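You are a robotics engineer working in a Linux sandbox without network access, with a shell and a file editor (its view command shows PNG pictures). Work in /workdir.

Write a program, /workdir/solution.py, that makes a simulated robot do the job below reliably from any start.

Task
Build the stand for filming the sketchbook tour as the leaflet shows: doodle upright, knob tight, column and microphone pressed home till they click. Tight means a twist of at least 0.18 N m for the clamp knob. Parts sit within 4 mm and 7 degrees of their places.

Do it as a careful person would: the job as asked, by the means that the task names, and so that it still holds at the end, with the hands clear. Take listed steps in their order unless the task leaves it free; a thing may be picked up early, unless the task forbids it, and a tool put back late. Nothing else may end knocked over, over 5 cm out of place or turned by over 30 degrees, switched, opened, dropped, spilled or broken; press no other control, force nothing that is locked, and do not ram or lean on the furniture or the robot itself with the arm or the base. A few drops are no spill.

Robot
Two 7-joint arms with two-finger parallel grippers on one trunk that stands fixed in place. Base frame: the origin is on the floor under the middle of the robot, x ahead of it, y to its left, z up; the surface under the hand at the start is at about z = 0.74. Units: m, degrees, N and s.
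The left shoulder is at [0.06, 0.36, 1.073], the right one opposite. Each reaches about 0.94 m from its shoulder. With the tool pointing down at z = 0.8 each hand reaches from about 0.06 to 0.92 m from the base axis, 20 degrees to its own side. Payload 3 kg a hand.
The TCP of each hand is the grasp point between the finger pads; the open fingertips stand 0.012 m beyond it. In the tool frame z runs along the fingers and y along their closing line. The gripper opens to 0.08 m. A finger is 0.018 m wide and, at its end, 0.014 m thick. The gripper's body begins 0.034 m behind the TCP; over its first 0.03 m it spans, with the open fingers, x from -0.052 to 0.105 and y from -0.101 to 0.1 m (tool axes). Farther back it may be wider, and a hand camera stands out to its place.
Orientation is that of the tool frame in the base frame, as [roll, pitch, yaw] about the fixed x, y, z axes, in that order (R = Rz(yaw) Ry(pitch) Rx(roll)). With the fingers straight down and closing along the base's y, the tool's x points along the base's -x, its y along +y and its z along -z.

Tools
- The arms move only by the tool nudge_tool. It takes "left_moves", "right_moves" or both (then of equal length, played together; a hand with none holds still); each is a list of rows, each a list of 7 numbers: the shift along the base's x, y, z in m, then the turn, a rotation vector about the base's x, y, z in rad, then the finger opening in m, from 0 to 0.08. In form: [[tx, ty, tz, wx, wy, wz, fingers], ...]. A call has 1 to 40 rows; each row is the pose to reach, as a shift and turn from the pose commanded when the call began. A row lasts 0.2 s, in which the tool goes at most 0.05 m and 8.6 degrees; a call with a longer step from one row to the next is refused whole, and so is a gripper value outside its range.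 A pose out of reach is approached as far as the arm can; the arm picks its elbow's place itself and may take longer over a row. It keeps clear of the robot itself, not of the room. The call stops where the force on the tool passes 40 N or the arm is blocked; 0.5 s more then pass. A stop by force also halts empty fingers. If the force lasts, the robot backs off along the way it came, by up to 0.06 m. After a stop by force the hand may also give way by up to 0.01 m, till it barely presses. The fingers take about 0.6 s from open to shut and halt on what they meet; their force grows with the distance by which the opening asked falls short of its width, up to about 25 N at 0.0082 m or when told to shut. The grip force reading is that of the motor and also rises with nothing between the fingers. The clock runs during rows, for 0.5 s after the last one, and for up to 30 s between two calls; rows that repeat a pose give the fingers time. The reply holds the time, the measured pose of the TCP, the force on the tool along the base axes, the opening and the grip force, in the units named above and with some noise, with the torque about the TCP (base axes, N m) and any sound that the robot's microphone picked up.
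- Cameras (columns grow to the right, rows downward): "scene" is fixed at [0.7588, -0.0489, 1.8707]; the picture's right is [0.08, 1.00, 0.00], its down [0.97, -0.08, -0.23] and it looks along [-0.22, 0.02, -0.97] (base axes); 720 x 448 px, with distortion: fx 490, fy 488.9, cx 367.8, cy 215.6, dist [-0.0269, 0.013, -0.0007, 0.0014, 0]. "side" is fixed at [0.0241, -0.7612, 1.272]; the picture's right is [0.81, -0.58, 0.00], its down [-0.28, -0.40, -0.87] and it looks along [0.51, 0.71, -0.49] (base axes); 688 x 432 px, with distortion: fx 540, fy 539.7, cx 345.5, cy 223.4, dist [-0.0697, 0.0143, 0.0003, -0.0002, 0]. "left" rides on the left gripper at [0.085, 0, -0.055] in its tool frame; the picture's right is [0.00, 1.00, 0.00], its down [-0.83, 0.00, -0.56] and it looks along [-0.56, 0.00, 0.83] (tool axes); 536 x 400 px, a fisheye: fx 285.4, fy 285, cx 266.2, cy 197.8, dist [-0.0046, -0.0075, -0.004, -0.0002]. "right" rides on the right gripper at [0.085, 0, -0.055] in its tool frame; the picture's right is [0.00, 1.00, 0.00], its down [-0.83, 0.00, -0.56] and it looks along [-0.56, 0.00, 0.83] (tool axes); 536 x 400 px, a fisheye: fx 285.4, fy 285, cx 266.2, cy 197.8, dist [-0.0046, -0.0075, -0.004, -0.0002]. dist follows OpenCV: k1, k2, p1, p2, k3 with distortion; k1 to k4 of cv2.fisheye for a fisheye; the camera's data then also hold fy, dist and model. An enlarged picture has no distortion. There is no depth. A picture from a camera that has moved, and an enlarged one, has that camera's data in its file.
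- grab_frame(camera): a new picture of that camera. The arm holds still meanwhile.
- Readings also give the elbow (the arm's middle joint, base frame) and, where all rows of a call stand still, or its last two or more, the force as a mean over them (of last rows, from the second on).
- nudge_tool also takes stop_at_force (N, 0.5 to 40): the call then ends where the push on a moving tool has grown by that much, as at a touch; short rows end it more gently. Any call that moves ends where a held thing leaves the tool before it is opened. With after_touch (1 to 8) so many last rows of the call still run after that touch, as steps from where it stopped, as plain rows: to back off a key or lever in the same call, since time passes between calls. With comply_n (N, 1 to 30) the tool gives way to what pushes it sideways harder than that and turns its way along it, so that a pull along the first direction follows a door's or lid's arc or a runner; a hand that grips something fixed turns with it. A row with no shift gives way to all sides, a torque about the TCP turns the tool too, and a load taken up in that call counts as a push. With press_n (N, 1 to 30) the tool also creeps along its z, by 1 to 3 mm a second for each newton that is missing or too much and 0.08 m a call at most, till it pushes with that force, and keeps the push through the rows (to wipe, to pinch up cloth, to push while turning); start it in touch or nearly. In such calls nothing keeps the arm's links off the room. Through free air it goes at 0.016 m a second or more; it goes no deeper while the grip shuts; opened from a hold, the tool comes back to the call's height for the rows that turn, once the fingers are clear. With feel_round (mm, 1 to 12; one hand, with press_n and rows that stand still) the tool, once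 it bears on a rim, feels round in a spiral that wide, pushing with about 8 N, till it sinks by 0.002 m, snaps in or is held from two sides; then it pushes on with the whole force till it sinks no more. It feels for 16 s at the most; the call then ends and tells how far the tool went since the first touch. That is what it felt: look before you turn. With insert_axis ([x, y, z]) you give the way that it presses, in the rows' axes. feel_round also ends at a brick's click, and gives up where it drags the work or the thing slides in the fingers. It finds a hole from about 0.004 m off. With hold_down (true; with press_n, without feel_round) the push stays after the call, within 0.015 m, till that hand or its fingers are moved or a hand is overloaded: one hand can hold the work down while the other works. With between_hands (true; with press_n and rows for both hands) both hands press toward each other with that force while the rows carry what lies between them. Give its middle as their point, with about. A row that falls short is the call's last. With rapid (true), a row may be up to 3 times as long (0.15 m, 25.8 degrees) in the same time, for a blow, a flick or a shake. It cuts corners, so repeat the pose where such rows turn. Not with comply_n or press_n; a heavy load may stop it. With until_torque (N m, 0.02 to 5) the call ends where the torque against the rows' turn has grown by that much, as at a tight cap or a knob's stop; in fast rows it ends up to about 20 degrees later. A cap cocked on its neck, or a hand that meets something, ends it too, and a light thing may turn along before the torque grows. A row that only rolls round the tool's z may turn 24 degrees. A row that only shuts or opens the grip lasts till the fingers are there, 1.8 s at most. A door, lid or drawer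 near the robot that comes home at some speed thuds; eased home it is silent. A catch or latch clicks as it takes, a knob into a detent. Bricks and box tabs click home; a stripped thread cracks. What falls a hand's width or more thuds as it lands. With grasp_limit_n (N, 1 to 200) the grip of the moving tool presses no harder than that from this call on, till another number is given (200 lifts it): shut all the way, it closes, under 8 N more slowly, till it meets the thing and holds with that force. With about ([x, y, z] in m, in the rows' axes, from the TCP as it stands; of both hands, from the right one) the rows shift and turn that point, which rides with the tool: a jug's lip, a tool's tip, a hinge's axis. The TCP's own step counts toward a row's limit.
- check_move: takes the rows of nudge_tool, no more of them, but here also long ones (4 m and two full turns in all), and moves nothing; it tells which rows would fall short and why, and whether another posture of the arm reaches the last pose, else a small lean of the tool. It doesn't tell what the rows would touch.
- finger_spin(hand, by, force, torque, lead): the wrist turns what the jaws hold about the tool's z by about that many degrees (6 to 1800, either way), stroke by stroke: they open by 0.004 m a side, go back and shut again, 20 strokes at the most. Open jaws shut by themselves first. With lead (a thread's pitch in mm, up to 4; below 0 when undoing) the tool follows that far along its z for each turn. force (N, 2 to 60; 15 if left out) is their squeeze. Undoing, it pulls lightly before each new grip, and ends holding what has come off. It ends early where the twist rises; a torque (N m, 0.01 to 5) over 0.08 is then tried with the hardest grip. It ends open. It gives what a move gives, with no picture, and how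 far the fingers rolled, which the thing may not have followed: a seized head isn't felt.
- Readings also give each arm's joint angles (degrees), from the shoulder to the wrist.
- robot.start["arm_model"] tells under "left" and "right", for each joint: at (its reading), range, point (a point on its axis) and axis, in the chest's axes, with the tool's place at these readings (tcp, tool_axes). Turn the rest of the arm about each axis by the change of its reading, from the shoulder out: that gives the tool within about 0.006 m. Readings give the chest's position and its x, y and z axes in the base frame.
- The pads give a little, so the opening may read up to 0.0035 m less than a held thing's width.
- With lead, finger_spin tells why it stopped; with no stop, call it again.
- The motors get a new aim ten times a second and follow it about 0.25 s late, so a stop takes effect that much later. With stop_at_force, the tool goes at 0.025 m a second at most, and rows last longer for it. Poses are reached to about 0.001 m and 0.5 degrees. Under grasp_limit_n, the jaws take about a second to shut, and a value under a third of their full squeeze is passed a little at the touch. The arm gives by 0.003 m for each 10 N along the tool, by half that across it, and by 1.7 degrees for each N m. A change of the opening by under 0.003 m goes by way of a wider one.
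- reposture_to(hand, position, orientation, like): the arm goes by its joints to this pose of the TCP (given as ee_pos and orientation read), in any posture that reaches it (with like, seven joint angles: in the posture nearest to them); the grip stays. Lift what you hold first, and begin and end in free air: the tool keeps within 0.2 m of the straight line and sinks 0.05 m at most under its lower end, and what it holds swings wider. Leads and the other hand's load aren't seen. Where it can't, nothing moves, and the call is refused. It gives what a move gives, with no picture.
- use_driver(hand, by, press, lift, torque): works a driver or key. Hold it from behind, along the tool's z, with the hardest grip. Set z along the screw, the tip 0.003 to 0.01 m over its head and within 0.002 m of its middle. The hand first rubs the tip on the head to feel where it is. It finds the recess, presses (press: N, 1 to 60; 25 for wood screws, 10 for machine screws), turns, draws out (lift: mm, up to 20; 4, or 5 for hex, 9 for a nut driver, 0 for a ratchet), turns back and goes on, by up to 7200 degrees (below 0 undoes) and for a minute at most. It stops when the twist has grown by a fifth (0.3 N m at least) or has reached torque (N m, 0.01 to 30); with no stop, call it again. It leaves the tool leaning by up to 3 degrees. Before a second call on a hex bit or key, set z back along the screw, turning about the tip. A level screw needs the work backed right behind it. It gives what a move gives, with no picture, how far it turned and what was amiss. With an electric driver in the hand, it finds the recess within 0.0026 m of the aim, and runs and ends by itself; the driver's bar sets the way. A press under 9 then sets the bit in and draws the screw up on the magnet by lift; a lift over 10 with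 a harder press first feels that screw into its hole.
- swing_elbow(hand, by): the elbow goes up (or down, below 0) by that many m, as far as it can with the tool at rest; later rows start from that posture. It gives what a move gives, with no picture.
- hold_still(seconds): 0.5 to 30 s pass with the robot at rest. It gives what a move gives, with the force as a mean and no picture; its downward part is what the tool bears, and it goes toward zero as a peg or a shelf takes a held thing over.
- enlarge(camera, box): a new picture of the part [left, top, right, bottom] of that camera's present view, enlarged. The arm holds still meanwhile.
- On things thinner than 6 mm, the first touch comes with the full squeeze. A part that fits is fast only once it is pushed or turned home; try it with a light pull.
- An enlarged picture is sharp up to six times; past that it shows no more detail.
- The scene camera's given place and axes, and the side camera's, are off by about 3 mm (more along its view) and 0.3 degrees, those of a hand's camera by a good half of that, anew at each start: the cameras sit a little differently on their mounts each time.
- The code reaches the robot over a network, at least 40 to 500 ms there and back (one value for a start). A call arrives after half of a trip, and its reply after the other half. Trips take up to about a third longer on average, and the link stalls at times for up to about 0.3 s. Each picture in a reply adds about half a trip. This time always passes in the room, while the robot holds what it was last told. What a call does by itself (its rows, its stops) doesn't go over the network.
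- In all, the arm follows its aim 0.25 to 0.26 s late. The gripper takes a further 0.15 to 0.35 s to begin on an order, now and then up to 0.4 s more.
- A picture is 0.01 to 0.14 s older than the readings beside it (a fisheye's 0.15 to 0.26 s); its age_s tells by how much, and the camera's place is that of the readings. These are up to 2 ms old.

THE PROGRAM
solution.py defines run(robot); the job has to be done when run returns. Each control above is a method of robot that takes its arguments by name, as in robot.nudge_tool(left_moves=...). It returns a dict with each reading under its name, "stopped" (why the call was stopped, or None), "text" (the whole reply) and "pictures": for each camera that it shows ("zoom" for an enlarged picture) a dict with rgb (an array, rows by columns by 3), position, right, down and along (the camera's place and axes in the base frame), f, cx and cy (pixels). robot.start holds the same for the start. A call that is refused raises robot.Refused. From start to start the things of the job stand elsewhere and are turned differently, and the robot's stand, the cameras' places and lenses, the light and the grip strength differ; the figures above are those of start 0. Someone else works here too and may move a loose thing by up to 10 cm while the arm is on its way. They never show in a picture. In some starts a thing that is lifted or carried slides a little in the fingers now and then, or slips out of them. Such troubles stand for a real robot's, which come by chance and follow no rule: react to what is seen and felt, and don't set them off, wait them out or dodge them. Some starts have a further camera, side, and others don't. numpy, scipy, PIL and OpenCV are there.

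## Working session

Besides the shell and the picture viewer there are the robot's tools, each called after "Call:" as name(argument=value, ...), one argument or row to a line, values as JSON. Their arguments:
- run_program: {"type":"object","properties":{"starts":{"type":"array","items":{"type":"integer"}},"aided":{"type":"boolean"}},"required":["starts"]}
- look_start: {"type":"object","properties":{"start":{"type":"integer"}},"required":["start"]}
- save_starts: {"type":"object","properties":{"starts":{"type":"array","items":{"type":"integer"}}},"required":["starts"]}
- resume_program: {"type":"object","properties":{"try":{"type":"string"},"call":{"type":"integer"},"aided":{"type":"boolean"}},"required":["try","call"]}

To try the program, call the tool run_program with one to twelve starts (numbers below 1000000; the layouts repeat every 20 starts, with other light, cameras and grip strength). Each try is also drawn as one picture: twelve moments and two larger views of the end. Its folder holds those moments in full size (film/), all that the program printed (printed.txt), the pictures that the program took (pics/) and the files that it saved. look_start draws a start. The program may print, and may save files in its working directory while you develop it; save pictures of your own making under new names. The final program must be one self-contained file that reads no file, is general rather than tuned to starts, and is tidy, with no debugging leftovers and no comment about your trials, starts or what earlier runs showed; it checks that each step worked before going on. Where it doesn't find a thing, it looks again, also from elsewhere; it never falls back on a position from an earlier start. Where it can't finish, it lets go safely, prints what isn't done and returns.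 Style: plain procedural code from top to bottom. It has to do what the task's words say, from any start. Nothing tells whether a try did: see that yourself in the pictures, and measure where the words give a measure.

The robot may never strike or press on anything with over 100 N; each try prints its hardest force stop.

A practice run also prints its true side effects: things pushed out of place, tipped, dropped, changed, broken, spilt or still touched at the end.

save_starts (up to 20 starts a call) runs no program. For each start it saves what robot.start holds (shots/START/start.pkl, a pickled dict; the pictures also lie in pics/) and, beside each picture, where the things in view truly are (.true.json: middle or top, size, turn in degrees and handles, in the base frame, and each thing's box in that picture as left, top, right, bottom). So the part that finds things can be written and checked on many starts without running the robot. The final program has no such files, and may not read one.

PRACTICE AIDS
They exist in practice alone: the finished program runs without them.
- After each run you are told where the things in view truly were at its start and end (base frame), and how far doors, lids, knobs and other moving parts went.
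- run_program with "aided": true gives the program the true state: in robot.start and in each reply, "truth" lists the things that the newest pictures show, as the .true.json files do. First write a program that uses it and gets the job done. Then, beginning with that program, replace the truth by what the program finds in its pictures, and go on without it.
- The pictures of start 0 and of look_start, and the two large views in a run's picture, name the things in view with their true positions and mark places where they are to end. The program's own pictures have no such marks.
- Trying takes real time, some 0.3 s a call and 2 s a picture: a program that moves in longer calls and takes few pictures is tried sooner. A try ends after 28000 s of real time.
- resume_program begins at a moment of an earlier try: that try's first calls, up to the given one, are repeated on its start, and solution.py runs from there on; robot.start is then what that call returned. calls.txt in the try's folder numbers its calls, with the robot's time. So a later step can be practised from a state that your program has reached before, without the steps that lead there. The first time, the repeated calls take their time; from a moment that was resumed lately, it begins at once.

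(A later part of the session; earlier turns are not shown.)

```bash
cd /workdir; cat dev/p3_robot.py
```

```text
# ---------------------------------------------------------------- the arms

HANDS = {'left': 1, 'right': -1}
DOWN = np.diag([-1.0, 1.0, -1.0, 1.0])
WIDE = 0.08
HOVER = 0.075


class Setback(Exception):
    """A step did not work out and has to be taken up again."""


def call(job, control, **arguments):
    try:
        reply = getattr(job.robot, control)(**arguments)
    except job.robot.Refused as refusal:
        raise Setback('the robot refused a call: %s' % refusal)
    job.readings.update(reply)
    job.sounds += ' %s' % reply.get('heard', '')
    return reply


def tool(job, hand):
    T = np.eye(4)
    T[:3, :3] = Rotation.from_euler('xyz', job.readings[hand + '_orientation'], degrees=True).as_matrix()
    T[:3, 3] = job.readings[hand + '_ee_pos']
    return T


def tool_pose(place, yaw, lean=(0, 0)):
    """The tool pointing down, turned by a yaw and then leant by a level rotation vector (degrees)."""
    return pose(place, (lean[0], lean[1], 0)) @ pose(turn=(0, 0, yaw)) @ DOWN


def lean_of(T):
    return np.degrees(np.arccos(np.clip(-T[2, 2], -1, 1)))


def heading(hand, T):
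    return np.degrees(np.arctan2(T[1, 3] - 0.36 * HANDS[hand], T[0, 3] - 0.06))


def unfold(hand, T):
    """Place, yaw and lean of a tool pose as six numbers, the yaw counted within the wrist's range."""
    lean = unit(np.cross(T[:3, 2], UP)) * lean_of(T)
    upright = pose(turn=-lean) @ T @ DOWN
    middle = heading(hand, T) - 45 * HANDS[hand]
    yaw = middle + (np.degrees(np.arctan2(upright[1, 0], upright[0, 0])) - middle + 180) % 360 - 180
    return np.array([*T[:3, 3], yaw, *lean[:2]])


def backed(T, by):
    return shifted(T, -by * T[:3, 2])


def joint_frames(arm, angles):
    """Points and axes of the joints and the pose of the tool at these joint angles (rad), in the base frame."""
    T, points, axes = arm['chest'], [], []
    for point, axis, turn in zip(arm['point'], arm['axis'], angles - arm['at']):
        points.append(T[:3, :3] @ point + T[:3, 3])
        axes.append(T[:3, :3] @ axis)
        hinge = np.eye(4)
        hinge[:3, :3] = cv2.Rodrigues(axis * turn)[0]
        hinge[:3, 3] = point - hinge[:3, :3] @ point
        T = T @ hinge
    return np.array(points), np.array(axes), T @ arm['tool']


def posture(job, hand, T):
    """Joint angles (rad) with the elbow up that come nearest to a tool pose, and whether they reach it."""
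    arm = job.arms[hand]
    easy = np.radians([-HANDS[hand] * heading(hand, T), 20, 0, 100, 0, 60,
                       HANDS[hand] * (unfold(hand, T)[3] - heading(hand, T))])
    angles = easy
    for count in range(45):
        points, axes, now = joint_frames(arm, angles)
        error = np.concatenate([T[:3, 3] - now[:3, 3], 0.3 * turn_between(now, T)])
        if count > 6 and np.linalg.norm(error) < 0.5 * MM:
            return angles, True
        slope = np.vstack([np.cross(axes, now[:3, 3] - points).T, 0.3 * axes.T])
        pull = (easy - angles) * [0.1, 0, 0.2, 0, 0.1, 0, 0] * (count < 6)
        step = pull + slope.T @ np.linalg.solve(slope @ slope.T + 1e-4 * np.eye(6), error - slope @ pull)
        angles = np.clip(angles + step / max(1, abs(step).max() / 0.5), *arm['limits'])
    return angles, False


def read_arm(start, hand):
    model = start['arm_model'][hand]
    chest, end = pose(start['chest position']), pose(model['tcp'])
    chest[:3, :3], end[:3, :3] = np.transpose(start['chest axes']), np.transpose(model['tool_axes'])
    limits = np.array(model['range']).T + [[8], [-8]]
    limits[0, 3] = 34
    return dict(chest=chest, tool=end, point=np.array(model['point']), axis=unit(np.array(model['axis'])),
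                at=np.radians(model['at']), limits=np.radians(limits))


def between(hand, start, end, step, turn):
    """Tool poses from start to end, at most a step (m) and a turn (degrees) apart."""
    a, b = unfold(hand, start), unfold(hand, end)
    count = max(distance(start, end) / step, (abs(b[3] - a[3]) + 0.7 * np.linalg.norm(b[4:] - a[4:])) / turn,
                np.linalg.norm(b[4:] - a[4:]) / turn)
    return [tool_pose(c[:3], c[3], c[4:]) for c in np.linspace(a, b, int(count) + 2)[1:]]


def rows_through(job, hand, poses):
    now, last, rows = tool(job, hand), np.zeros(3), []
    for T in poses:
        turn = turn_between(now, T)
        last = turn - 2 * np.pi * unit(turn) if np.linalg.norm(turn - last) > np.pi else turn
        rows.append([*map(float, T[:3, 3] - now[:3, 3]), *map(float, last), float(job.opening[hand])])
    return rows


def check_held(job):
    """Notes it if the held part has left the fingers."""
    held = job.held
    if held and job.readings[held.hand + '_opening'] < held.width - 7 * MM:
        job.held = None
        job.last_seen[held.name] = carry(tool(job, held.hand) @ held.grip, MODELS[held.name]['middle'])
        raise Setback('the %s slipped out of the fingers' % held.name)


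def play(job, hand, poses, **options):
    """Takes the tool through poses, one for each row. Tells why it was stopped, if it was."""
    while poses:
        now = tool(job, hand)
        count = next((k for k, T in enumerate(poses) if k == 40 or degrees_between(now, T) > 165), len(poses))
        reply = call(job, 'nudge_tool', **{hand + '_moves': rows_through(job, hand, poses[:count])}, **options)
        check_held(job)
        if reply['stopped']:
            return reply['stopped']
        poses = poses[count:]
    return None


def arrived(job, hand, end, shift, angle):
    return distance(tool(job, hand), end) < shift and degrees_between(tool(job, hand), end) < angle


def move(job, hand, *ends):
    """Moves through free air by way of some poses."""
    for way in (ends, ends[-1:]):
        poses = [tool(job, hand)]
        for end in way:
            poses += between(hand, poses[-1], end, 0.03 if job.held else 0.04, 7)
        stopped = play(job, hand, poses[1:] + poses[-1:] * 2)
        if stopped:
            raise Setback('the %s arm was stopped: %s' % (hand, stopped))
        if arrived(job, hand, ends[-1], 6 * MM, 2):
            return
    raise Setback('the %s arm fell short' % hand)


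def feel(job, hand, end, force=6, step=4 * MM):
    """Moves finely until the tool is at a pose or touches something. Tells whether it touched."""
    poses = between(hand, tool(job, hand), end, step, 2)
    return play(job, hand, poses + poses[-1:], stop_at_force=force, comply_n=30) is not None


def settle(job, hand, end):
    """Goes to a pose close by as exactly as the arm can."""
    for _ in range(3):
        if feel(job, hand, end):
            raise Setback('the %s hand met something' % hand)
        if arrived(job, hand, end, 0.6 * MM, 0.5):
            break


def set_fingers(job, hand, opening):
    job.opening[hand] = opening
    call(job, 'nudge_tool', **{hand + '_moves': rows_through(job, hand, [tool(job, hand)] * 3)})


# ---------------------------------------------------------------- keeping clear

def gripper_boxes(opening):
    """Middles and half sizes of boxes round the gripper, in the tool frame; those behind the fingers with room to spare."""
    half = opening / MM / 2
    spans = [(-25, 25, -105, 105, -50, -31), (-33, 33, -105, 105, -112, -50), (-55, -25, -19, 19, -85, -39),
             (72, 113, -19, 19, -86, -44), (52, 75, -10, 10, -92, -62), (30, 52, -10, 10, -102, -72),
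             (-48, 48, -48, 48, -175, -105), (-92, -45, -36, 36, -160, -108)]
    for x, inner, outer, low, high in [(8.8, 0, 14.5, -5, 12.3), (10, 4, 20, -14, -5), (10.5, 7, 26, -34, -14)]:
        spans += [(-x, x, half + inner, half + outer, low, high), (-x, x, -half - outer, -half - inner, low, high)]
    spans = np.array(spans).reshape(-1, 3, 2) * MM
    return spans.mean(2), (spans[..., 1] - spans[..., 0]) / 2


def box_gap(job, T, middles, halves, points, table=True, far=25 * MM):
    """The least gap between boxes that ride on a pose and the table or some points, up to a far one."""
    centres, extents = carry(T, middles), halves @ abs(T[:3, :3]).T
    low, high = (centres - extents).min(0), (centres + extents).max(0)
    gap = min(far, low[2] - job.table) if table else far
    near = points[points[:, 2] > low[2] - far]
    near = carry(inverse(T), near[((near > low - far) & (near < high + far)).all(1)]).T
    if near.size:
        x, y, z = (abs(near[k] - middles[:, k, None]) - halves[:, k, None] for k in range(3))
        gap = min(gap, np.maximum(np.maximum(x, y), z).min())
    return gap


def hand_gap(job, T, opening, points):
    return box_gap(job, T, *gripper_boxes(opening), points)


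def part_gap(job, name, T, points):
    return box_gap(job, T, MODELS[name]['middle'][None], MODELS[name]['half'][None], points)


def arm_fits(job, hand, T, points, with_ease=True):
    """Whether wrist and forearm are clear at a tool pose and, if asked for, the arm reaches it with ease."""
    angles, reached = posture(job, hand, T)
    joints = joint_frames(job.arms[hand], angles)[0]
    spine = np.concatenate([np.linspace(joints[3], joints[5], 7), np.linspace(joints[5], backed(T, 0.207)[:3, 3], 3)])
    near = points[points[:, 2] > spine[:, 2].min() - 0.075]
    return ((reached or not with_ease) and spine[:, 2].min() > job.table + 0.08
            and np.linalg.norm(near[:, None] - spine, axis=2).min(initial=1) > (0.075 if with_ease else 0.065))


def obstacles(job, without=()):
    clouds = [carry(T, MODELS[name]['shell']) for name, T in job.where.items() if name not in without]
    return np.concatenate(clouds + [job.clutter])


def way_gap(job, T, opening, points):
    gap = hand_gap(job, T, opening, points)
    return min(gap, part_gap(job, job.held.name, T @ job.held.grip, points)) if job.held else gap


def routes(hand, start, end):
    """Ways from one tool pose to another, from straight to high and drawn in."""
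    yield [end]
    for out, into in [(0, 0), (0.07, 0), (0, 0.07), (0.07, 0.07)]:
        first, last = backed(start, out), backed(end, into)
        inward = [(0.42, 0.3 * HANDS[hand]) - T[:2, 3] for T in (first, last)]
        for pull, rise in sorted(product((0, 0.07, 0.15, 0.3), (0, 0.04, 0.08, 0.13, 0.2)), key=sum):
            height = max(first[2, 3], last[2, 3]) + rise
            high = [shifted(T, (*unit(way) * min(pull, np.linalg.norm(way)), height - T[2, 3]))
                    for T, way in zip((first, last), inward)]
            stops = [start, first, *high, last, end]
            yield [b for a, b in zip(stops, stops[1:]) if not np.allclose(a, b)]


def travel(job, hand, end):
    """Takes the hand, with what it holds, to a pose by a way that is clear and in reach."""
    for other in HANDS:
        if other != hand:
            park(job, other)
    job.parked.discard(hand)
    go_round(job, hand, end)


def clear_routes(job, hand, end):
    """The routes to a pose that keep off all things, each with its poses: the roomy ones first, then the tight ones."""
    start, points = tool(job, hand), obstacles(job)
    opening = max(job.opening[hand], job.readings[hand + '_opening'])
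    gaps = [(way_gap(job, T, opening, points) - MM, T) for T in (start, end)]
    for room, growth, with_ease in [(20 * MM, 0.25, True), (20 * MM, 0.25, False), (7 * MM, 0.05, False)]:
        for route in routes(hand, start, end):
            poses = [T for a, b in zip([start] + route, route) for T in between(hand, a, b, 0.02, 10)]
            if all(way_gap(job, T, opening, points) >= min(room, *(gap + growth * distance(T, stop) for gap, stop in gaps))
                   for T in poses) and all(arm_fits(job, hand, T, points, with_ease) for T in poses[3::4]):
                yield route, poses


def go_round(job, hand, end):
    """Goes to a pose by a clear route. An arm that has wound itself up too far for that is first unwound, high up."""
    for attempt in range(2):
        if attempt:
            unwind(job, hand)
        for route, poses in islice(clear_routes(job, hand, end), 12):
            if in_reach(job, hand, poses):
                return move(job, hand, *route)
    raise Setback('there is no clear way for the %s arm' % hand)


def in_reach(job, hand, poses):
    poses = poses[::-1 - len(poses) // 20][::-1]
    reply = call(job, 'check_move', **{hand + '_moves': rows_through(job, hand, poses)})
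    return 'fall short' not in reply['text']


def reset_posture(job, hand, end):
    """Goes to a pose by the joints, with the elbow up."""
    orientation = Rotation.from_matrix(end[:3, :3]).as_euler('xyz', degrees=True)
    call(job, 'reposture_to', hand=hand, position=end[:3, 3].tolist(), orientation=orientation.tolist(),
         like=np.degrees(posture(job, hand, end)[0]).tolist())
    check_held(job)


def unwind(job, hand):
    """Takes the hand as far toward a place high over the table as it gets, and gives the arm its plain posture there."""
    call(job, 'swing_elbow', hand=hand, by=0.4)
    high = tool_pose((0.45, 0.25 * HANDS[hand], 1.12), -45 * HANDS[hand])
    for route, poses in islice(clear_routes(job, hand, high), 1):
        play(job, hand, [T for a, b in zip([tool(job, hand)] + route, route) for T in between(hand, a, b, 0.02, 7)],
             stop_at_force=10)
    if tool(job, hand)[2, 3] > 1.05:
        reset_posture(job, hand, high)


def park(job, hand):
    """Takes a hand out of the way of the other one and of the scene camera."""
    if hand not in job.parked:
        end = tool_pose((0.27, 0.62 * HANDS[hand], 1.1), 30 * HANDS[hand])
        go_round(job, hand, end)
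        job.parked.add(hand)
        if abs(job.readings[hand + '_joint angles'] - np.degrees(posture(job, hand, end)[0])).max() > 60:
            reset_posture(job, hand, end)
```

```bash
cd /workdir; cat dev/p4_find.py
```

```text
# ---------------------------------------------------------------- finding things

CAMERA = pose((0.085, 0, -0.055)) @ pose(turn=(0, -34.16, 0)) @ pose(turn=(0, 0, 90))
BASE_BLUE = np.array([94.0, 125.0, 136.0])
TABLE_AREA = (0.24, -0.72), (0.98, 0.56)
PARTS = ['battery', 'rest', 'book', 'column', 'long spacer', 'ring light', 'short spacer', 'arm', 'knob',
         'microphone', 'camera']
SURE = 0.35
FINE = (3, 2, 1.5, 1, 0.7, 0.5, 0.5)
RAISED = {'book': 8 * MM, 'column': 4 * MM}
DULL = ('rest', 'ring light', 'arm', 'column', 'long spacer')
AROUND = np.vstack([np.eye(3), -np.eye(3)])


def middle_of(name, T):
    return carry(T, MODELS[name]['middle'])


def lowest(name, T):
    return carry(T, MODELS[name]['faces'])[..., 2].min()


def laid_flat(name, T):
    """T turned about the part's middle until its most upright axis is quite upright."""
    axis = T[:3, np.argmax(abs(T[2, :3]))]
    return nudged(T, np.concatenate([np.zeros(3), np.cross(axis * np.sign(axis[2]), UP)]), middle_of(name, T))


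def outline_points(name, T, margin=0.0):
    points = carry(T, MODELS[name]['shell'][::20])
    return points + margin * unit(points - points.mean(0))


def level_at(job, points):
    """Height of the surface under some points."""
    level = np.full(np.shape(points)[:-1], job.table)
    for name, top in [('left board', 6), ('right board', 6), ('base', 14.3)]:
        if name in job.where:
            inside = (abs(carry(inverse(job.where[name]), points)[..., :2]) < MODELS[name]['half'][:2]).all(-1)
            level = np.where(inside, job.table + top * MM, level)
    return level


def blockers(job):
    found = [(MODELS[name], T) for name, T in job.where.items() if 'board' not in name]
    if job.held:
        found.append((MODELS[job.held.name], tool(job, job.held.hand) @ job.held.grip))
    return found


def hand_view(job, hand, points):
    """An enlarged picture of some points from a hand's camera."""
    lens = job.robot.start['pictures'][hand]
    height, width = lens['rgb'].shape[:2]
    local = carry(inverse(tool(job, hand) @ CAMERA), points)
    angle = np.minimum(np.arctan2(np.linalg.norm(local[:, :2], axis=1), local[:, 2]), 0.8)
    pixels = [lens['cx'], lens['cy']] + lens['f'] * angle[:, None] * unit(local[:, :2])
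    half = np.clip(np.ptp(pixels, axis=0).max() / 2 + 14, 50, 170)
    middle = np.clip((pixels.min(0) + pixels.max(0)) / 2, half, [width - 1 - half, height - 1 - half])
    picture = call(job, 'enlarge', camera=hand, box=[int(n) for n in (*(middle - half), *(middle + half))])
    view = make_view(picture['pictures']['zoom'], hand, job.gain[hand])
    view['T'] = view['T'] @ job.mount[hand]
    view['blockers'] = blockers(job) + [(gripper_model(job.readings[hand + '_opening']), tool(job, hand))]
    return view


def scene_view(job):
    """The whole picture of the scene camera, put together from enlarged parts, with both hands out of the way."""
    for hand in HANDS:
        park(job, hand)
    height, width = job.robot.start['pictures']['scene']['rgb'].shape[:2]
    tiles = []
    for row in range(3):
        for column in range(3):
            left, top = column * (width - 12) // 3, row * (height - 8) // 3
            box = [left, top, left + (width - 12) // 3 + 12, top + (height - 8) // 3 + 8]
            tiles.append(call(job, 'enlarge', camera='scene', box=box)['pictures']['zoom'])
    picture = stitch(tiles)
    view = make_view(picture, 'scene', table_gain(make_view(picture, 'scene'), job.table))
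    view['T'] = view['T'] @ job.mount['scene']
    view['blockers'] = [(MODELS[name], job.where[name]) for name in job.fitted[1:]]
    return view


def aim(point, reach, yaw, pitch):
    """The tool pose whose camera looks at a point from so far; at pitch -34 it looks straight down."""
    T = pose(turn=(0, 0, yaw)) @ pose(turn=(0, -pitch, 0)) @ DOWN
    return shifted(T, point - carry(T @ CAMERA, (0, 0, reach)))


def view_from(job, hand, poses, points):
    """A view of some points from the first of the tool poses that is clear and in reach, or None."""
    things = obstacles(job)
    for T in poses:
        if hand_gap(job, T, WIDE, things) > 20 * MM and arm_fits(job, hand, T, things):
            job.opening[hand] = WIDE
            travel(job, hand, T)
            return hand_view(job, hand, points)
    return None


def views_round(job, hand, points, reach, sides):
    """Views of some points from several sides (yaw, pitch), as far as the arm gets there."""
    side, middle = HANDS[hand], (points.min(0) + points.max(0)) / 2
    for yaw, pitch in sides:
        poses = [aim(middle, reach + further, side * yaw * share, pitch + more)
                 for more in (0, 10, 20) for share in (1, 0.6) for further in (0, 0.04, 0.1)]
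        view = view_from(job, hand, poses, points)
        if view:
            yield view


def touch_base(job, hand):
    """The base's pose at the height that the fingertips find on its top."""
    base = job.where['base']
    touching = tool_pose(carry(base, (14.3 + 12) * MM * UP), -45 * HANDS[hand])
    job.opening[hand] = 0.02
    travel(job, hand, backed(touching, 0.025))
    touched = feel(job, hand, backed(touching, -0.01), 3, 2 * MM)
    error = tool(job, hand)[2, 3] - touching[2, 3]
    feel(job, hand, backed(touching, 0.025), 12)
    if not touched or abs(error) > 8 * MM:
        raise Setback('the %s hand does not feel the base where it is seen' % hand)
    return shifted(base, error * UP)


def calibrate(job, hand):
    """Learns from views of the base, and from a touch on it, how a hand's camera sits on its mount and how it tints."""
    model, base = MODELS['base'], job.where['base']
    views = list(views_round(job, hand, outline_points('base', base), 0.24, [(30, -30), (65, -12), (0, 5), (-60, -10)]))
    if len(views) > 2:
        skin, colours, _ = visible_skin(views[0], model, base)
        gain = BASE_BLUE / np.median(sample(views[0]['rgb'], project(views[0], skin[colours == 'blue'])), axis=0)
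        views = [dict(view, rgb=view['rgb'] * np.float32(gain), slopes={}) for view in views]
        T, mount = fit_with_camera(views, model, base, (20, 20, 10, 0.01, 0.01, 5))
        scores = [agreement([dict(view, T=view['T'] @ mount)], model, T) for view in views]
        if min(scores) > SURE and np.mean(scores) > 0.55:
            job.where['base'] = T
            T, mount = fit_with_camera(views, model, touch_base(job, hand), (20, 20, 0.01, 0.01, 0.01, 5))
            job.where['base'], job.table = T, T[2, 3]
            job.mount[hand], job.gain[hand] = job.mount[hand] @ mount, job.gain[hand] * gain
            return
    raise Setback('the %s camera does not make out the base' % hand)


def blanked(job, view, name):
    """The view with the known things painted out that might be taken for a part."""
    rgb = view['rgb'].copy()
    for other, T in job.where.items():
        if other != name and 'board' not in other and (name in DULL or other == 'leaflet' and name in PARTS):
            faces = MODELS[other]['faces']
            faces = carry(T, faces[faces[..., 2].max(1) > 15 * MM] if other == 'base' else faces)
            for quad in project(view, faces[carry(inverse(view['T']), faces)[..., 2].max(1) > 0.02]):
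                cv2.fillConvexPoly(rgb, np.int32(quad), (0, 0, 255))
    return dict(view, rgb=rgb, slopes={}, blockers=[])


def find_clutter(job, view):
    """Points round any large coloured heap, such as a cloth, that belongs to no known thing."""
    rgb, shown, grid = floor_plan(view, (0.2, -0.95), (1.1, 0.7), job.table + 0.03, 5 * MM)
    heap = np.uint8(shown & (likeness(tones(rgb) * [1, 1, 0] + [0, 0, 4.5], 'yellow') > 0.2))
    heap = cv2.morphologyEx(cv2.morphologyEx(heap, cv2.MORPH_CLOSE, np.ones((3, 3))), cv2.MORPH_OPEN, np.ones((9, 9)))
    depth = cv2.distanceTransform(heap, cv2.DIST_L2, 3) * 5 * MM
    job.clutter = grid[depth > 0] + np.minimum(2.5 * depth[depth > 0], 0.085)[:, None] * UP


def spot(job, view, name, area=TABLE_AREA, least=0.2, fallen=False):
    """Looks for a thing in the scene camera's view and notes where it seems to be. Tells how well it was seen."""
    raised = 0 if fallen else RAISED.get(name, 0)
    level = job.table + (3 * MM + raised if name in PARTS else 0)
    for score, T in sightings(blanked(job, view, name), name, ways_to_lie(name, fallen), *area, level, 7)[:1]:
        if score > least:
            ray = middle_of(name, T) - view['T'][:3, 3]
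            sunk = level_at(job, middle_of(name, T)) + raised - lowest(name, T)
            job.where[name] = shifted(T, ray * sunk / ray[2]) if name in PARTS else levelled(T)
            return score
    return 0


def survey(job):
    """Finds the base, calibrates the cameras on it, and finds everything else in the scene camera's picture."""
    view = scene_view(job)
    if not spot(job, view, 'base', least=0.1):
        raise Setback('the base is not to be seen')
    seen = job.where['base']
    x, y = seen[:2, 3]
    areas = {'leaflet': ((x + 0.17, y - 0.3), (x + 0.45, y + 0.3)),
             'left board': ((x - 0.2, y + 0.2), (x + 0.2, y + 0.45)),
             'right board': ((x - 0.2, y - 0.45), (x + 0.2, y - 0.2))}
    find_clutter(job, view)
    spot(job, view, 'leaflet', areas['leaflet'], 0)
    for hand in HANDS:
        calibrate(job, hand)
    seen = fit([view], MODELS['base'], seen, (20, 20, 1, 0.02, 0.02, 1), (3, 3, 2, 2, 1.5, 1.5))
    correction = inverse(view['T']) @ job.where['base'] @ inverse(seen) @ view['T']
    job.mount['scene'], view['T'] = job.mount['scene'] @ correction, view['T'] @ correction
    for name, area in areas.items():
        spot(job, view, name, area, 0)
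    unsure = [name for name in [name for name in PARTS if name not in DULL] + list(DULL) if spot(job, view, name) < 0.46]
    for name in unsure:
        find_again(job, name)
    feet = [carry(T, MODELS[name]['shell']) for name, T in job.where.items() if name != 'leaflet']
    job.table_top = cv2.convexHull(np.float32(np.concatenate(feet)[:, :2]))


def move_stand(job, T):
    """Notes that the base, with all that is on it, stands in another pose."""
    change = T @ inverse(job.where['base'])
    for name in job.fitted:
        job.where[name] = change @ job.where[name]


def measure_stand(job, hand):
    """Measures where the base stands, from two sides."""
    base = job.where['base']
    views = list(views_round(job, hand, outline_points('base', base), 0.24, [(45, -15), (-45, -15)]))
    if views:
        score, T = best_fit(views, 'base', [base], (8, 8, 0.1, 0.02, 0.02, 4))
        if score > SURE + 0.1:
            return move_stand(job, T)
    raise Setback('the base is not where it was')


def take_stock(job):
    """Looks from above for things that are no longer where they were."""
    view = scene_view(job)
    find_clutter(job, view)
    base = job.where['base']
    score = agreement([view], MODELS['base'], base, 1.5 * MM)
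    if score < 0.4 and spot(job, view, 'base', (base[:2, 3] - 0.13, base[:2, 3] + 0.13), score + 0.1):
        found, job.where['base'] = job.where['base'], base
        move_stand(job, found)
        measure_stand(job, nearer_hand(found[:3, 3]))
    for name in PARTS:
        if name not in job.fitted:
            score = 0
            if name in job.where:
                score = best_fit([view], name, [job.where[name]], (2, 2, 1, 1, 1, 2), (2, 1.5))[0]
            if score < SURE:
                spot(job, view, name, least=max(0.2, score + 0.15), fallen=True)


def best_fit(views, name, starts, spread, reaches=(8, 6, 5, 4, 3, 2, 1.5, 1, 0.7, 0.5), axes=np.eye(3)):
    """Score and pose of the best fit from several starts."""
    if name == 'knob':
        starts = [start @ pose(turn=(0, 0, yaw)) for start in starts for yaw in (0, 13, -13)]
    fits = [fit(views, MODELS[name], start, spread, reaches, axes) for start in starts]
    return max(((agreement(views, MODELS[name], T), T) for T in fits), key=lambda entry: entry[0])


def jostled(name, T, steps, axes=np.eye(3)):
    """T after each of some shifts and turns (three mm, three degrees) along and about the axes."""
    about = middle_of(name, T)
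    return [nudged(T, np.concatenate([axes @ step[:3] * MM, axes @ np.radians(step[3:])]), about) for step in steps]


def doodle_upright(views, T):
    """The book's pose, or that half a turn on: the one with the blue sky toward +x and the sand toward -x."""
    sky = np.array([(x, y, 6.5) for x in np.linspace(12, 19, 6) for y in np.linspace(-26, 26, 20)]) * MM
    blueness = 0
    for view in views:
        tone = [tones(sample(view['rgb'], project(view, carry(T, sky * [side, 1, 1])))) for side in (1, -1)]
        blueness += np.median(tone[0][:, 1] - tone[0][:, 0]) - np.median(tone[1][:, 1] - tone[1][:, 0])
    return T if blueness > 0 else T @ pose(turn=(0, 0, 180))


def accept(job, views, name, T):
    """Notes a part's pose if it is possible, enough of it is in sight and every view bears it out. Tells whether it is so."""
    model = MODELS[name]
    in_sight = max(unblocked(view, model, T, model['skin'][::5]).mean() for view in views)
    if in_sight < 0.12 or lowest(name, T) < job.table - 7 * MM or min(agreement([view], model, T) for view in views) < SURE:
        return False
    job.where[name] = doodle_upright(views, T) if name == 'book' else T
    return True


def recognise(job, views, name):
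    """Fits a part that lies about where it is thought to be, flat if the views allow. Tells whether it is there."""
    T, spread = job.where[name], (10, 10, 5, 8, 8, 20)
    heights = [(0, 0, dz, 0, 0, 0) for dz in (0, -4, 5, 11)]
    score, best = best_fit(views, name, jostled(name, laid_flat(name, T), heights), (10, 10, 3, 0.5, 0.5, 20))
    tilts = [(0, 0, 6, a, b, 0) for a, b in [(14, 0), (-14, 0), (0, 14), (0, -14)]]
    for enough, starts in [(0.78, jostled(name, T, heights)),
                           (0.6, [start for T in (T, best) for start in jostled(name, T, tilts, T[:3, :3])])]:
        if score < enough:
            tilted_score, tilted = best_fit(views, name, starts, spread)
            if tilted_score > score + 0.04:
                score, best = tilted_score, tilted
    return accept(job, views, name, best)


def nearer_hand(place):
    return 'left' if place[1] > 0 else 'right'


def look_round(job, name, place):
    """Searches for a part round a place with a hand's camera. Tells whether it was found."""
    place = np.array([*place[:2], level_at(job, place)])
    for hand in sorted(HANDS, key=lambda hand: -HANDS[hand] * place[1]):
        views, found = [], []
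        for view in views_round(job, hand, place + 0.13 * AROUND * [1, 1, 0], 0.2, [(0, -25), (-60, 0), (60, 0)]):
            views.append(view)
            if len(views) == 1:
                found = sightings(blanked(job, view, name), name, ways_to_lie(name, True),
                                  place[:2] - 0.11, place[:2] + 0.11, place[2], 8)
                found = [T for score, T in found if score > 0.2]
                if not found:
                    return False
                continue
            starts = [start for T in found for start in jostled(name, T, [(0, 0, dz, 0, 0, 0) for dz in (0, 9)])]
            if accept(job, [views[0], view], name, best_fit([views[0], view], name, starts, (10, 10, 8, 12, 12, 20))[1]):
                return True
        if views:
            return False
    return False


def find_again(job, name):
    """Searches for a part where it seems to be, where it was lost, and then all over the table."""
    places = [job.last_seen[name]] if name in job.last_seen else []
    if name in job.where:
        places.insert(0, middle_of(name, job.where[name]))
        hand, points = nearer_hand(places[0]), outline_points(name, job.where[name], 20 * MM)
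        views = list(views_round(job, hand, points, 0.17, [(-50, 0), (50, 0)]))
        if len(views) > 1 and recognise(job, views, name):
            return
    grid = [np.array([x, y, job.table]) for x in (0.38, 0.56, 0.74) for y in np.arange(-0.62, 0.5, 0.18)]
    first = places[-1] if places else job.where['base'][:3, 3]
    for place in places + sorted(grid, key=lambda place: np.linalg.norm(place[:2] - first[:2])):
        if look_round(job, name, place):
            return
    raise Setback('the %s is nowhere to be seen' % name)


def refresh_neighbours(job, view, name):
    """Refits the things round a part, so that the fingers can be kept off them."""
    middle = middle_of(name, job.where[name])
    for other, T in job.where.items():
        near = np.linalg.norm(outline_points(other, T) - middle, axis=1).min() < MODELS[name]['radius'] + 0.05
        if near and other != name and other not in job.fitted:
            spread = (4, 4, 0.1, 0.05, 0.05, 2) if other not in PARTS else (4, 4, 3, 2, 2, 8)
            score, found = best_fit([view], other, [T], spread)
            if score > SURE and alike(other, found, T, 20 * MM, 15):
                job.where[other] = found


def measure_grip(job, spread):
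    """A view of the held part, and the score and pose of a fit that stays close to how it is thought to sit."""
    held = job.held
    now = tool(job, held.hand)
    view = hand_view(job, held.hand, outline_points(held.name, now @ held.grip, 6 * MM))
    return view, *best_fit([view], held.name, [now @ held.grip], spread, FINE, now[:3, :3])


def check_grip(job):
    """Measures how the held part sits in the fingers. Tells whether it was made out.

    One view says little about depth, so a slide has to fit clearly better to be believed."""
    held = job.held
    now = tool(job, held.hand)
    view, score, found = measure_grip(job, (0.3, 0.5, 0.3, 0.3, 1, 0.3))
    fall = np.degrees(np.arctan2(-now[2, 0], -now[2, 2]))
    axes = (now @ pose(turn=(0, fall, 0)))[:3, :3]
    for gain, slides, spread in [(0.05, [(0, 0), (0, 5)], (0.3, 0.5, 4, 0.4, 5, 0.4)),
                                 (0.12, [(0, 0), (6, 0), (-6, 0), (0, 10)], (3, 0.5, 3, 0.4, 5, 0.4))]:
        if score < 0.78 - gain:
            starts = [now @ pose((0, 0, 0), (0, fall, 0)) @ pose((x * MM, 0, z * MM), (0, turn - fall, 0)) @ held.grip
                      for x, z in slides for turn in (0, 12, -12)]
            slid_score, slid = best_fit([view], held.name, starts, spread, axes=axes)
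            if slid_score > score + gain:
                score, found = slid_score, slid
    if score > SURE:
        held.grip = inverse(now) @ found
    return score > SURE
```

```bash
cd /workdir; cat dev/p5_plan.py
```

```text
# ---------------------------------------------------------------- choosing how to hold a part

# What a part sits on, its place there (mm), and the height above its place at which it meets the stand (mm).
SEATS = {
    'battery': ('base', (55.2, -62.1, 16), 5.8),
    'rest': ('base', (-30, 0, 15.3), 7),
    'book': ('rest', (0, 0, 17.2), 3.5),
    'column': ('base', (70.3, 0, 17.4), 26.3),
    'long spacer': ('column', (0, 0, 30.2), 149.1),
    'ring light': ('column', (0, 0, 90.2), 89.1),
    'short spacer': ('column', (0, 0, 112.2), 67.1),
    'arm': ('column', (0, 0, 147.2), 32.1),
    'knob': ('column', (0, 0, 169.2), 10.1),
    'microphone': ('arm', (-48, 0, 10), 6.8),
    'camera': ('arm', (-100.3, 0, -6), 16),
}
SLEEVES = ('long spacer', 'ring light', 'short spacer', 'arm')
SAGGING = ('ring light', 'arm')

# Middle of a hold (mm), direction in which the fingers close (degrees from x), width (mm),
# how far the TCP may stay short of the middle (mm, the first is best), and what speaks against the hold.
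HOLDS = {
    'battery': [((x, 0, 10), 90, 30, (11.5, 14), abs(x) / 12) for x in (0, 12, 20)] + [((0, 0, 10), 0, 64, (11.5, 14), 2)],
    'rest': [((0, y, 4), 0, 58, (10, 12, 15), y / 10) for y in (0, 14)] + [((0, 35.7, 14), 0, 58.4, (4, 9), 2.5)],
    'book': [((0, y, 1), 0, 49, (5.5, 8.8, 12), abs(y) / 10) for y in (0, 12, -12)],
    'column': [((0, 0, z), 90, 16, (3, 6, 8), abs(z - 90) / 25) for z in (90, 105, 75, 115, 60, 150, 156)],
    'long spacer': [((0, 0, z), 90, 26, (0, 4, 8), 0.3 * k) for k, z in enumerate((50, 55, 40, 30))],
    'ring light': [((x, 0, 5.5), 90, 16, (8.5, 11), 0.3 * k) for k, x in enumerate((-38, -28))]
    + [((-100 + 42 * np.cos(a), 42 * np.sin(a), 7.4), np.degrees(a), 16, (6.5, 9), 2.5)
       for a in np.radians([45, -45, 90, -90])],
    'short spacer': [((0, 0, z), 90, 26, (0, 4, 8), 0.3 * k) for k, z in enumerate((30, 25, 17.5))],
    'arm': [((x, 0, 4.8), 90, 21.6, (9.2, 11.5), 0.5 * k) for k, x in enumerate((-50, -34, -62, -26))]
    + [((-100, 0, 2.5), 90, 65.6, (11.3,), 3)],
    'knob': [((0, 0, 11), 90, 31, (3.7, 6.5), 0)],
    'microphone': [((0, 0, 28.5), 90, 21.2, (3.7, 7), 0)],
    'camera': [((0, 0, 24), 90, 56, (6, 10), 0), ((0, 0, 24), 0, 40, (6, 10), 0.5)],
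}


def seat(job, name):
    parent, place, _ = SEATS[name]
    return job.where[parent] @ pose(np.array(place) * MM)


def equals(name, T):
    """The poses that are as good as T; the book has a way up."""
    return [T] if name == 'book' else twins(name, T)


def grips(name):
    """All ways to hold a part: what speaks against each, the tool's pose in the part's frame, and the width."""
    found = []
    for middle, across, width, shorts, cost in HOLDS[name]:
        site = pose(np.array(middle) * MM, (0, 0, across - 90))
        for pitch in [quarter + more for quarter in range(0, 360, 90) for more in (-30, -15, -7.5, 0, 7.5, 15, 30, 45)]:
            for flip in (0, 180):
                T = site @ pose(turn=(0, pitch, 0)) @ DOWN @ pose(turn=(0, 0, flip))
                collar_hidden = name in ('ring light', 'arm') and inverse(T)[0, 3] < 0
                found += [(cost + 0.8 * k + (pitch % 90 != 0) + 4 * collar_hidden, backed(T, short * MM), width * MM)
                          for k, short in enumerate(shorts)]
    return [np.array(column) for column in zip(*found)]


def strain(hand, poses, steepest):
    """How awkward each of many tool poses is for an arm."""
    lean = np.degrees(np.arccos(np.clip(-poses[..., 2, 2], -1, 1)))
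    wrist = poses[..., :2, 3] - 0.207 * poses[..., :2, 2] - (0.06, 0.36 * HANDS[hand])
    yaw = np.arctan2(-poses[..., 1, 0] - poses[..., 0, 1], poses[..., 1, 1] - poses[..., 0, 0])
    twist = (np.degrees(yaw - np.arctan2(wrist[..., 1], wrist[..., 0])) + 40 * HANDS[hand] + 180) % 360 - 180
    reach = np.linalg.norm(wrist, axis=-1)
    cost = (lean / 32) ** 2 + (twist / 140) ** 4 + (twist / 200) ** 2 + (reach / 0.76) ** 6
    return np.where((lean < steepest) & (reach < 0.81), cost, np.inf)


def fall_for(name, hold):
    """How far over its place a sleeve has to be let go, for the hand to stay clear of the column."""
    middles, halves = gripper_boxes(0.04)
    lines = [(0, 0, 179.3), (3, 0, 179.3), (-3, 0, 179.3), (8, 8, 168), (8, -8, 168), (-8, 8, 168), (-8, -8, 168)]
    depths = np.arange(0, 90, 1.5)
    points = (np.array(lines)[:, None] - depths[:, None] * UP - SEATS[name][1]) * MM
    inside = (abs(carry(inverse(hold), points)[:, :, None] - middles[:6]) < halves[:6] + 1.2 * MM).all(3).any((0, 2))
    return (depths[inside].max() + 1.5) * MM if inside.any() else 0.0


def crowding(job, poses, opening, exact, rough):
    """What speaks against some tool poses for their nearness to things; infinite if one would touch."""
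    boxes, least = gripper_boxes(opening), 12 * MM
    for T in poses:
        least = min(least, box_gap(job, T, *boxes, rough, False, 12 * MM))
        if least < 2 * MM or box_gap(job, T, *boxes, exact, True, 2 * MM) < 0.9 * MM:
            return np.inf
    return (12 - least / MM) ** 2 / 25


def rate_pick(job, hand, T, width, exact, rough):
    """The cost of taking a part with this tool pose, and the opening for it."""
    for extra, room in [(0, 14 * MM), (1, 8 * MM)]:
        opening = min(WIDE, width + room)
        cost = crowding(job, [backed(T, by) for by in (0, 0.02, 0.045, HOVER)], opening, exact, rough)
        if cost < np.inf and all(arm_fits(job, hand, backed(T, by), rough) for by in (0, HOVER)):
            return cost + extra + 3 * job.shunned.count(sign_of(hand, T)), opening
    return np.inf, None


def rate_place(job, hand, T, width, exact, rough, rise):
    """The cost of letting go of a part with this tool pose, coming from so far above."""
    stops = [T, shifted(T, rise * UP), backed(T, 0.02), backed(T, 0.04)]
    cost = crowding(job, stops, min(WIDE, width + 7 * MM), exact, rough)
    if cost < np.inf and all(arm_fits(job, hand, stop, rough) for stop in stops[:2]):
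        return cost + 3 * job.shunned.count(sign_of(hand, T)), None
    return np.inf, None


def cheapest(costs, rate, bound):
    """Cost, number and detail of the best option under a bound, rating no more of them than needed."""
    best = np.inf, None, None
    for k in np.argsort(costs):
        if costs[k] >= min(bound, best[0]):
            break
        extra, detail = rate(k)
        if costs[k] + extra < min(bound, best[0]):
            best = costs[k] + extra, k, detail
    return best


def rolled(poses, degrees):
    """Tool poses tipped about the TCP, so that one finger stands higher than the other."""
    out = poses.copy()
    axes = unit(np.cross(poses[..., :3, 1], UP)).reshape(-1, 3)
    turns = Rotation.from_rotvec(axes * np.radians(degrees)).as_matrix().reshape(poses.shape[:-2] + (3, 3))
    out[..., :3, :3] = turns @ poses[..., :3, :3]
    return out


def surroundings(job, name, poses):
    """Points on the well known and on the roughly known things near some poses of a part."""
    known = [other for other in job.where if other in job.fitted or 'board' in other]
    clouds = [np.concatenate([carry(job.where[other], MODELS[other]['shell']) for other in known]),
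              obstacles(job, known + [name])]
    tree = cKDTree(np.array(poses)[:, :2, 3])
    return [points[tree.query(points[:, :2])[0] < reach] for points, reach in zip(clouds, (0.33, 0.5))]


def plan_move(job, name, goals, onto_stand, like=None):
    """The easiest hand and grip that take a part from where it lies to one of some poses, or None.

    With like, only that plan's hand and grips that are turned about as its are weighed."""
    start = job.where[name]
    exact, rough = surroundings(job, name, [start])
    at_pick = np.concatenate([exact, carry(start, MODELS[name]['shell'])]), rough
    at_place = surroundings(job, name, goals)
    costs, holds, widths = grips(name)
    ends = np.array([T for goal in goals for T in equals(name, goal)])
    picks, places = np.array(equals(name, start)) @ holds[:, None], ends @ holds[:, None]
    rolls = np.array([0, 8, -8, 15, -15] if name == 'column' else [0, 7, -7])
    roll_costs = np.repeat(abs(rolls) / 5, picks.shape[1])
    picks = np.concatenate([rolled(picks, roll) for roll in rolls], axis=1)
    if like:
        roll_costs = np.where(np.einsum('ijkl,kl->ij', picks[..., :3, :3], like.pick[:3, :3]) > 2.8, roll_costs, np.inf)
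    falls = np.zeros(places.shape[:2])
    if onto_stand and name in SLEEVES:
        for k, twin in np.argwhere((places[..., 2, 2] < 0.05) & np.isfinite(roll_costs + costs[:, None]).any(1)[:, None]):
            same = np.flatnonzero(ends[:twin, 2, 2] * ends[twin, 2, 2] > 0)
            falls[k, twin] = falls[k, same[0]] if len(same) else fall_for(name, inverse(goals[0]) @ places[k, twin])
    places[..., 2, 3] += falls
    rise = (SEATS[name][2] + 15) * MM if onto_stand else 0.03
    choices = []
    for hand in [like.hand] if like else HANDS:
        pick_costs = strain(hand, picks, 92) + roll_costs
        place_costs = strain(hand, places, 3 if onto_stand and name == 'knob' else 92) + falls / (5 * MM)
        least = costs + pick_costs.min(1) + place_costs.min(1)
        choices += [(least[k], k, hand, pick_costs[k], place_costs[k]) for k in np.flatnonzero(least < np.inf)]
    best, bound = None, 22
    for least, k, hand, pick_costs, place_costs in sorted(choices, key=lambda choice: choice[0]):
        if least >= bound:
            break
        place_cost, j, _ = cheapest(
            place_costs, lambda j: rate_place(job, hand, places[k, j], widths[k], *at_place, rise - falls[k, j]),
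            bound - costs[k] - pick_costs.min())
        pick_cost, i, opening = cheapest(
            pick_costs, lambda i: rate_pick(job, hand, picks[k, i], widths[k], *at_pick), bound - costs[k] - place_cost)
        if pick_cost < np.inf:
            bound = costs[k] + pick_cost + place_cost
            goal = goals[j * len(goals) // len(ends)]
            best = SimpleNamespace(name=name, hand=hand, grip=inverse(ends[j] @ holds[k]) @ goal, width=widths[k],
                                   pick=picks[k, i], opening=opening, goal=goal, onto_stand=onto_stand,
                                   fall=falls[k, j], cost=bound)
    return best


def sign_of(hand, T):
    """A coarse name for a tool pose, by which one that failed is known again."""
    return hand, *np.rint(T[:3, 3] / 0.02), *np.rint(2 * T[:3, 0])


def free_places(job, name, turn, apart=0.0, side=0):
    """Poses in which a part that is turned so has room, the best for each of some yaws.

    They are so far apart from the stand and, if it can be, on one side of the table."""
    things = obstacles(job, [name])
    stand = job.where['base'][:3, 3]
    spots = np.array([(x, y, 0) for x in np.arange(0.36, 0.72, 0.02) for y in np.arange(-0.6, 0.55, 0.02)
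                      if cv2.pointPolygonTest(job.table_top, (x, y), True) > 0.03])
    spots[:, 2] = level_at(job, spots)
    trees = {z: cKDTree(things[things[:, 2] > z + 2 * MM, :2]) for z in set(spots[:, 2])}
    places = []
    for yaw in range(0, 360 if any(turn) else PERIOD[name] or 1, 45):
        T = pose(turn=(0, 0, yaw)) @ resting(name, turn)
        feet = spots[:, None] + carry(T, MODELS[name]['shell'][::1 + len(MODELS[name]['shell']) // 60])
        room = np.zeros(len(spots))
        for z, tree in trees.items():
            room[spots[:, 2] == z] = tree.query(feet[spots[:, 2] == z, :, :2], distance_upper_bound=0.2)[0].min(1)
        away = np.linalg.norm(spots[:, :2] - stand[:2], axis=1)
        room *= (level_at(job, feet) == spots[:, 2:]).all(1) & (spots[:, 2] < job.table + 0.01) & (away > apart)
        merit = np.minimum(room, 0.07) - 0.15 * abs(spots[:, 0] - 0.5) - 0.05 * abs(away - 0.3)
        merit += 0.5 * np.minimum(side * spots[:, 1], 0)
        if room.max() > 12 * MM:
            places.append(shifted(T, spots[np.argmax(np.where(room > 12 * MM, merit, -1))]))
    return places


def turns_to_rest_in(name):
    return TUMBLES[name] if name == 'column' else [(0, 0, 0)] + TUMBLES[name]


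def imagined(job, where, fitted=()):
    """A copy of the job in which some parts are elsewhere."""
    return SimpleNamespace(**{**vars(job), 'where': {**job.where, **where}, 'fitted': [*job.fitted, *fitted]})


def pick_cost(job, name):
    """How hard it is to take a part at all, up to a limit."""
    start = job.where[name]
    exact, rough = surroundings(job, name, [start])
    costs, holds, widths = grips(name)
    picks = np.array(equals(name, start)) @ holds[:, None]
    found = 12
    for hand in HANDS:
        def rate(k):
            hold, twin = divmod(k, picks.shape[1])
            return rate_pick(job, hand, picks[hold, twin], widths[hold], exact, rough)
        found = min(found, cheapest((costs[:, None] + strain(hand, picks, 92)).ravel(), rate, found)[0])
    return found


def plan_clearing(job):
    """A move that takes a part out of the way before the growing stand keeps the hands from it, or None."""
    later = job
    for name in PARTS:
        if name in job.fitted:
            continue
        if name in job.where and name not in job.cleared and pick_cost(later, name) > pick_cost(job, name) + 4:
            places = free_places(job, name, (0, 0, 0), 0.22)
            plan = plan_move(job, name, places, False) if places else None
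            if plan:
                job.cleared.append(name)
                return plan
        later = imagined(later, {name: seat(later, name)}, [name])
    return None


def plan_fitting(job, name):
    """The next move of a part: to its place, or where that is hard, to a spot from which it is easier."""
    best = plan_move(job, name, [seat(job, name)], True)
    bound = best.cost - 4 if best else np.inf
    for turn in turns_to_rest_in(name):
        places = free_places(job, name, turn) if bound > 5 else []
        first = plan_move(job, name, places, False) if places else None
        if first:
            then = plan_move(imagined(job, {name: first.goal}), name, [seat(job, name)], True)
            cost = 0.5 * first.cost + (then.cost if then else 30 - 20 * first.goal[2, 2])
            if cost < bound:
                best, bound = first, cost
        if best and not any(turn):
            break
    if best is None:
        raise Setback('no grip takes the %s toward its place' % name)
    return best
```

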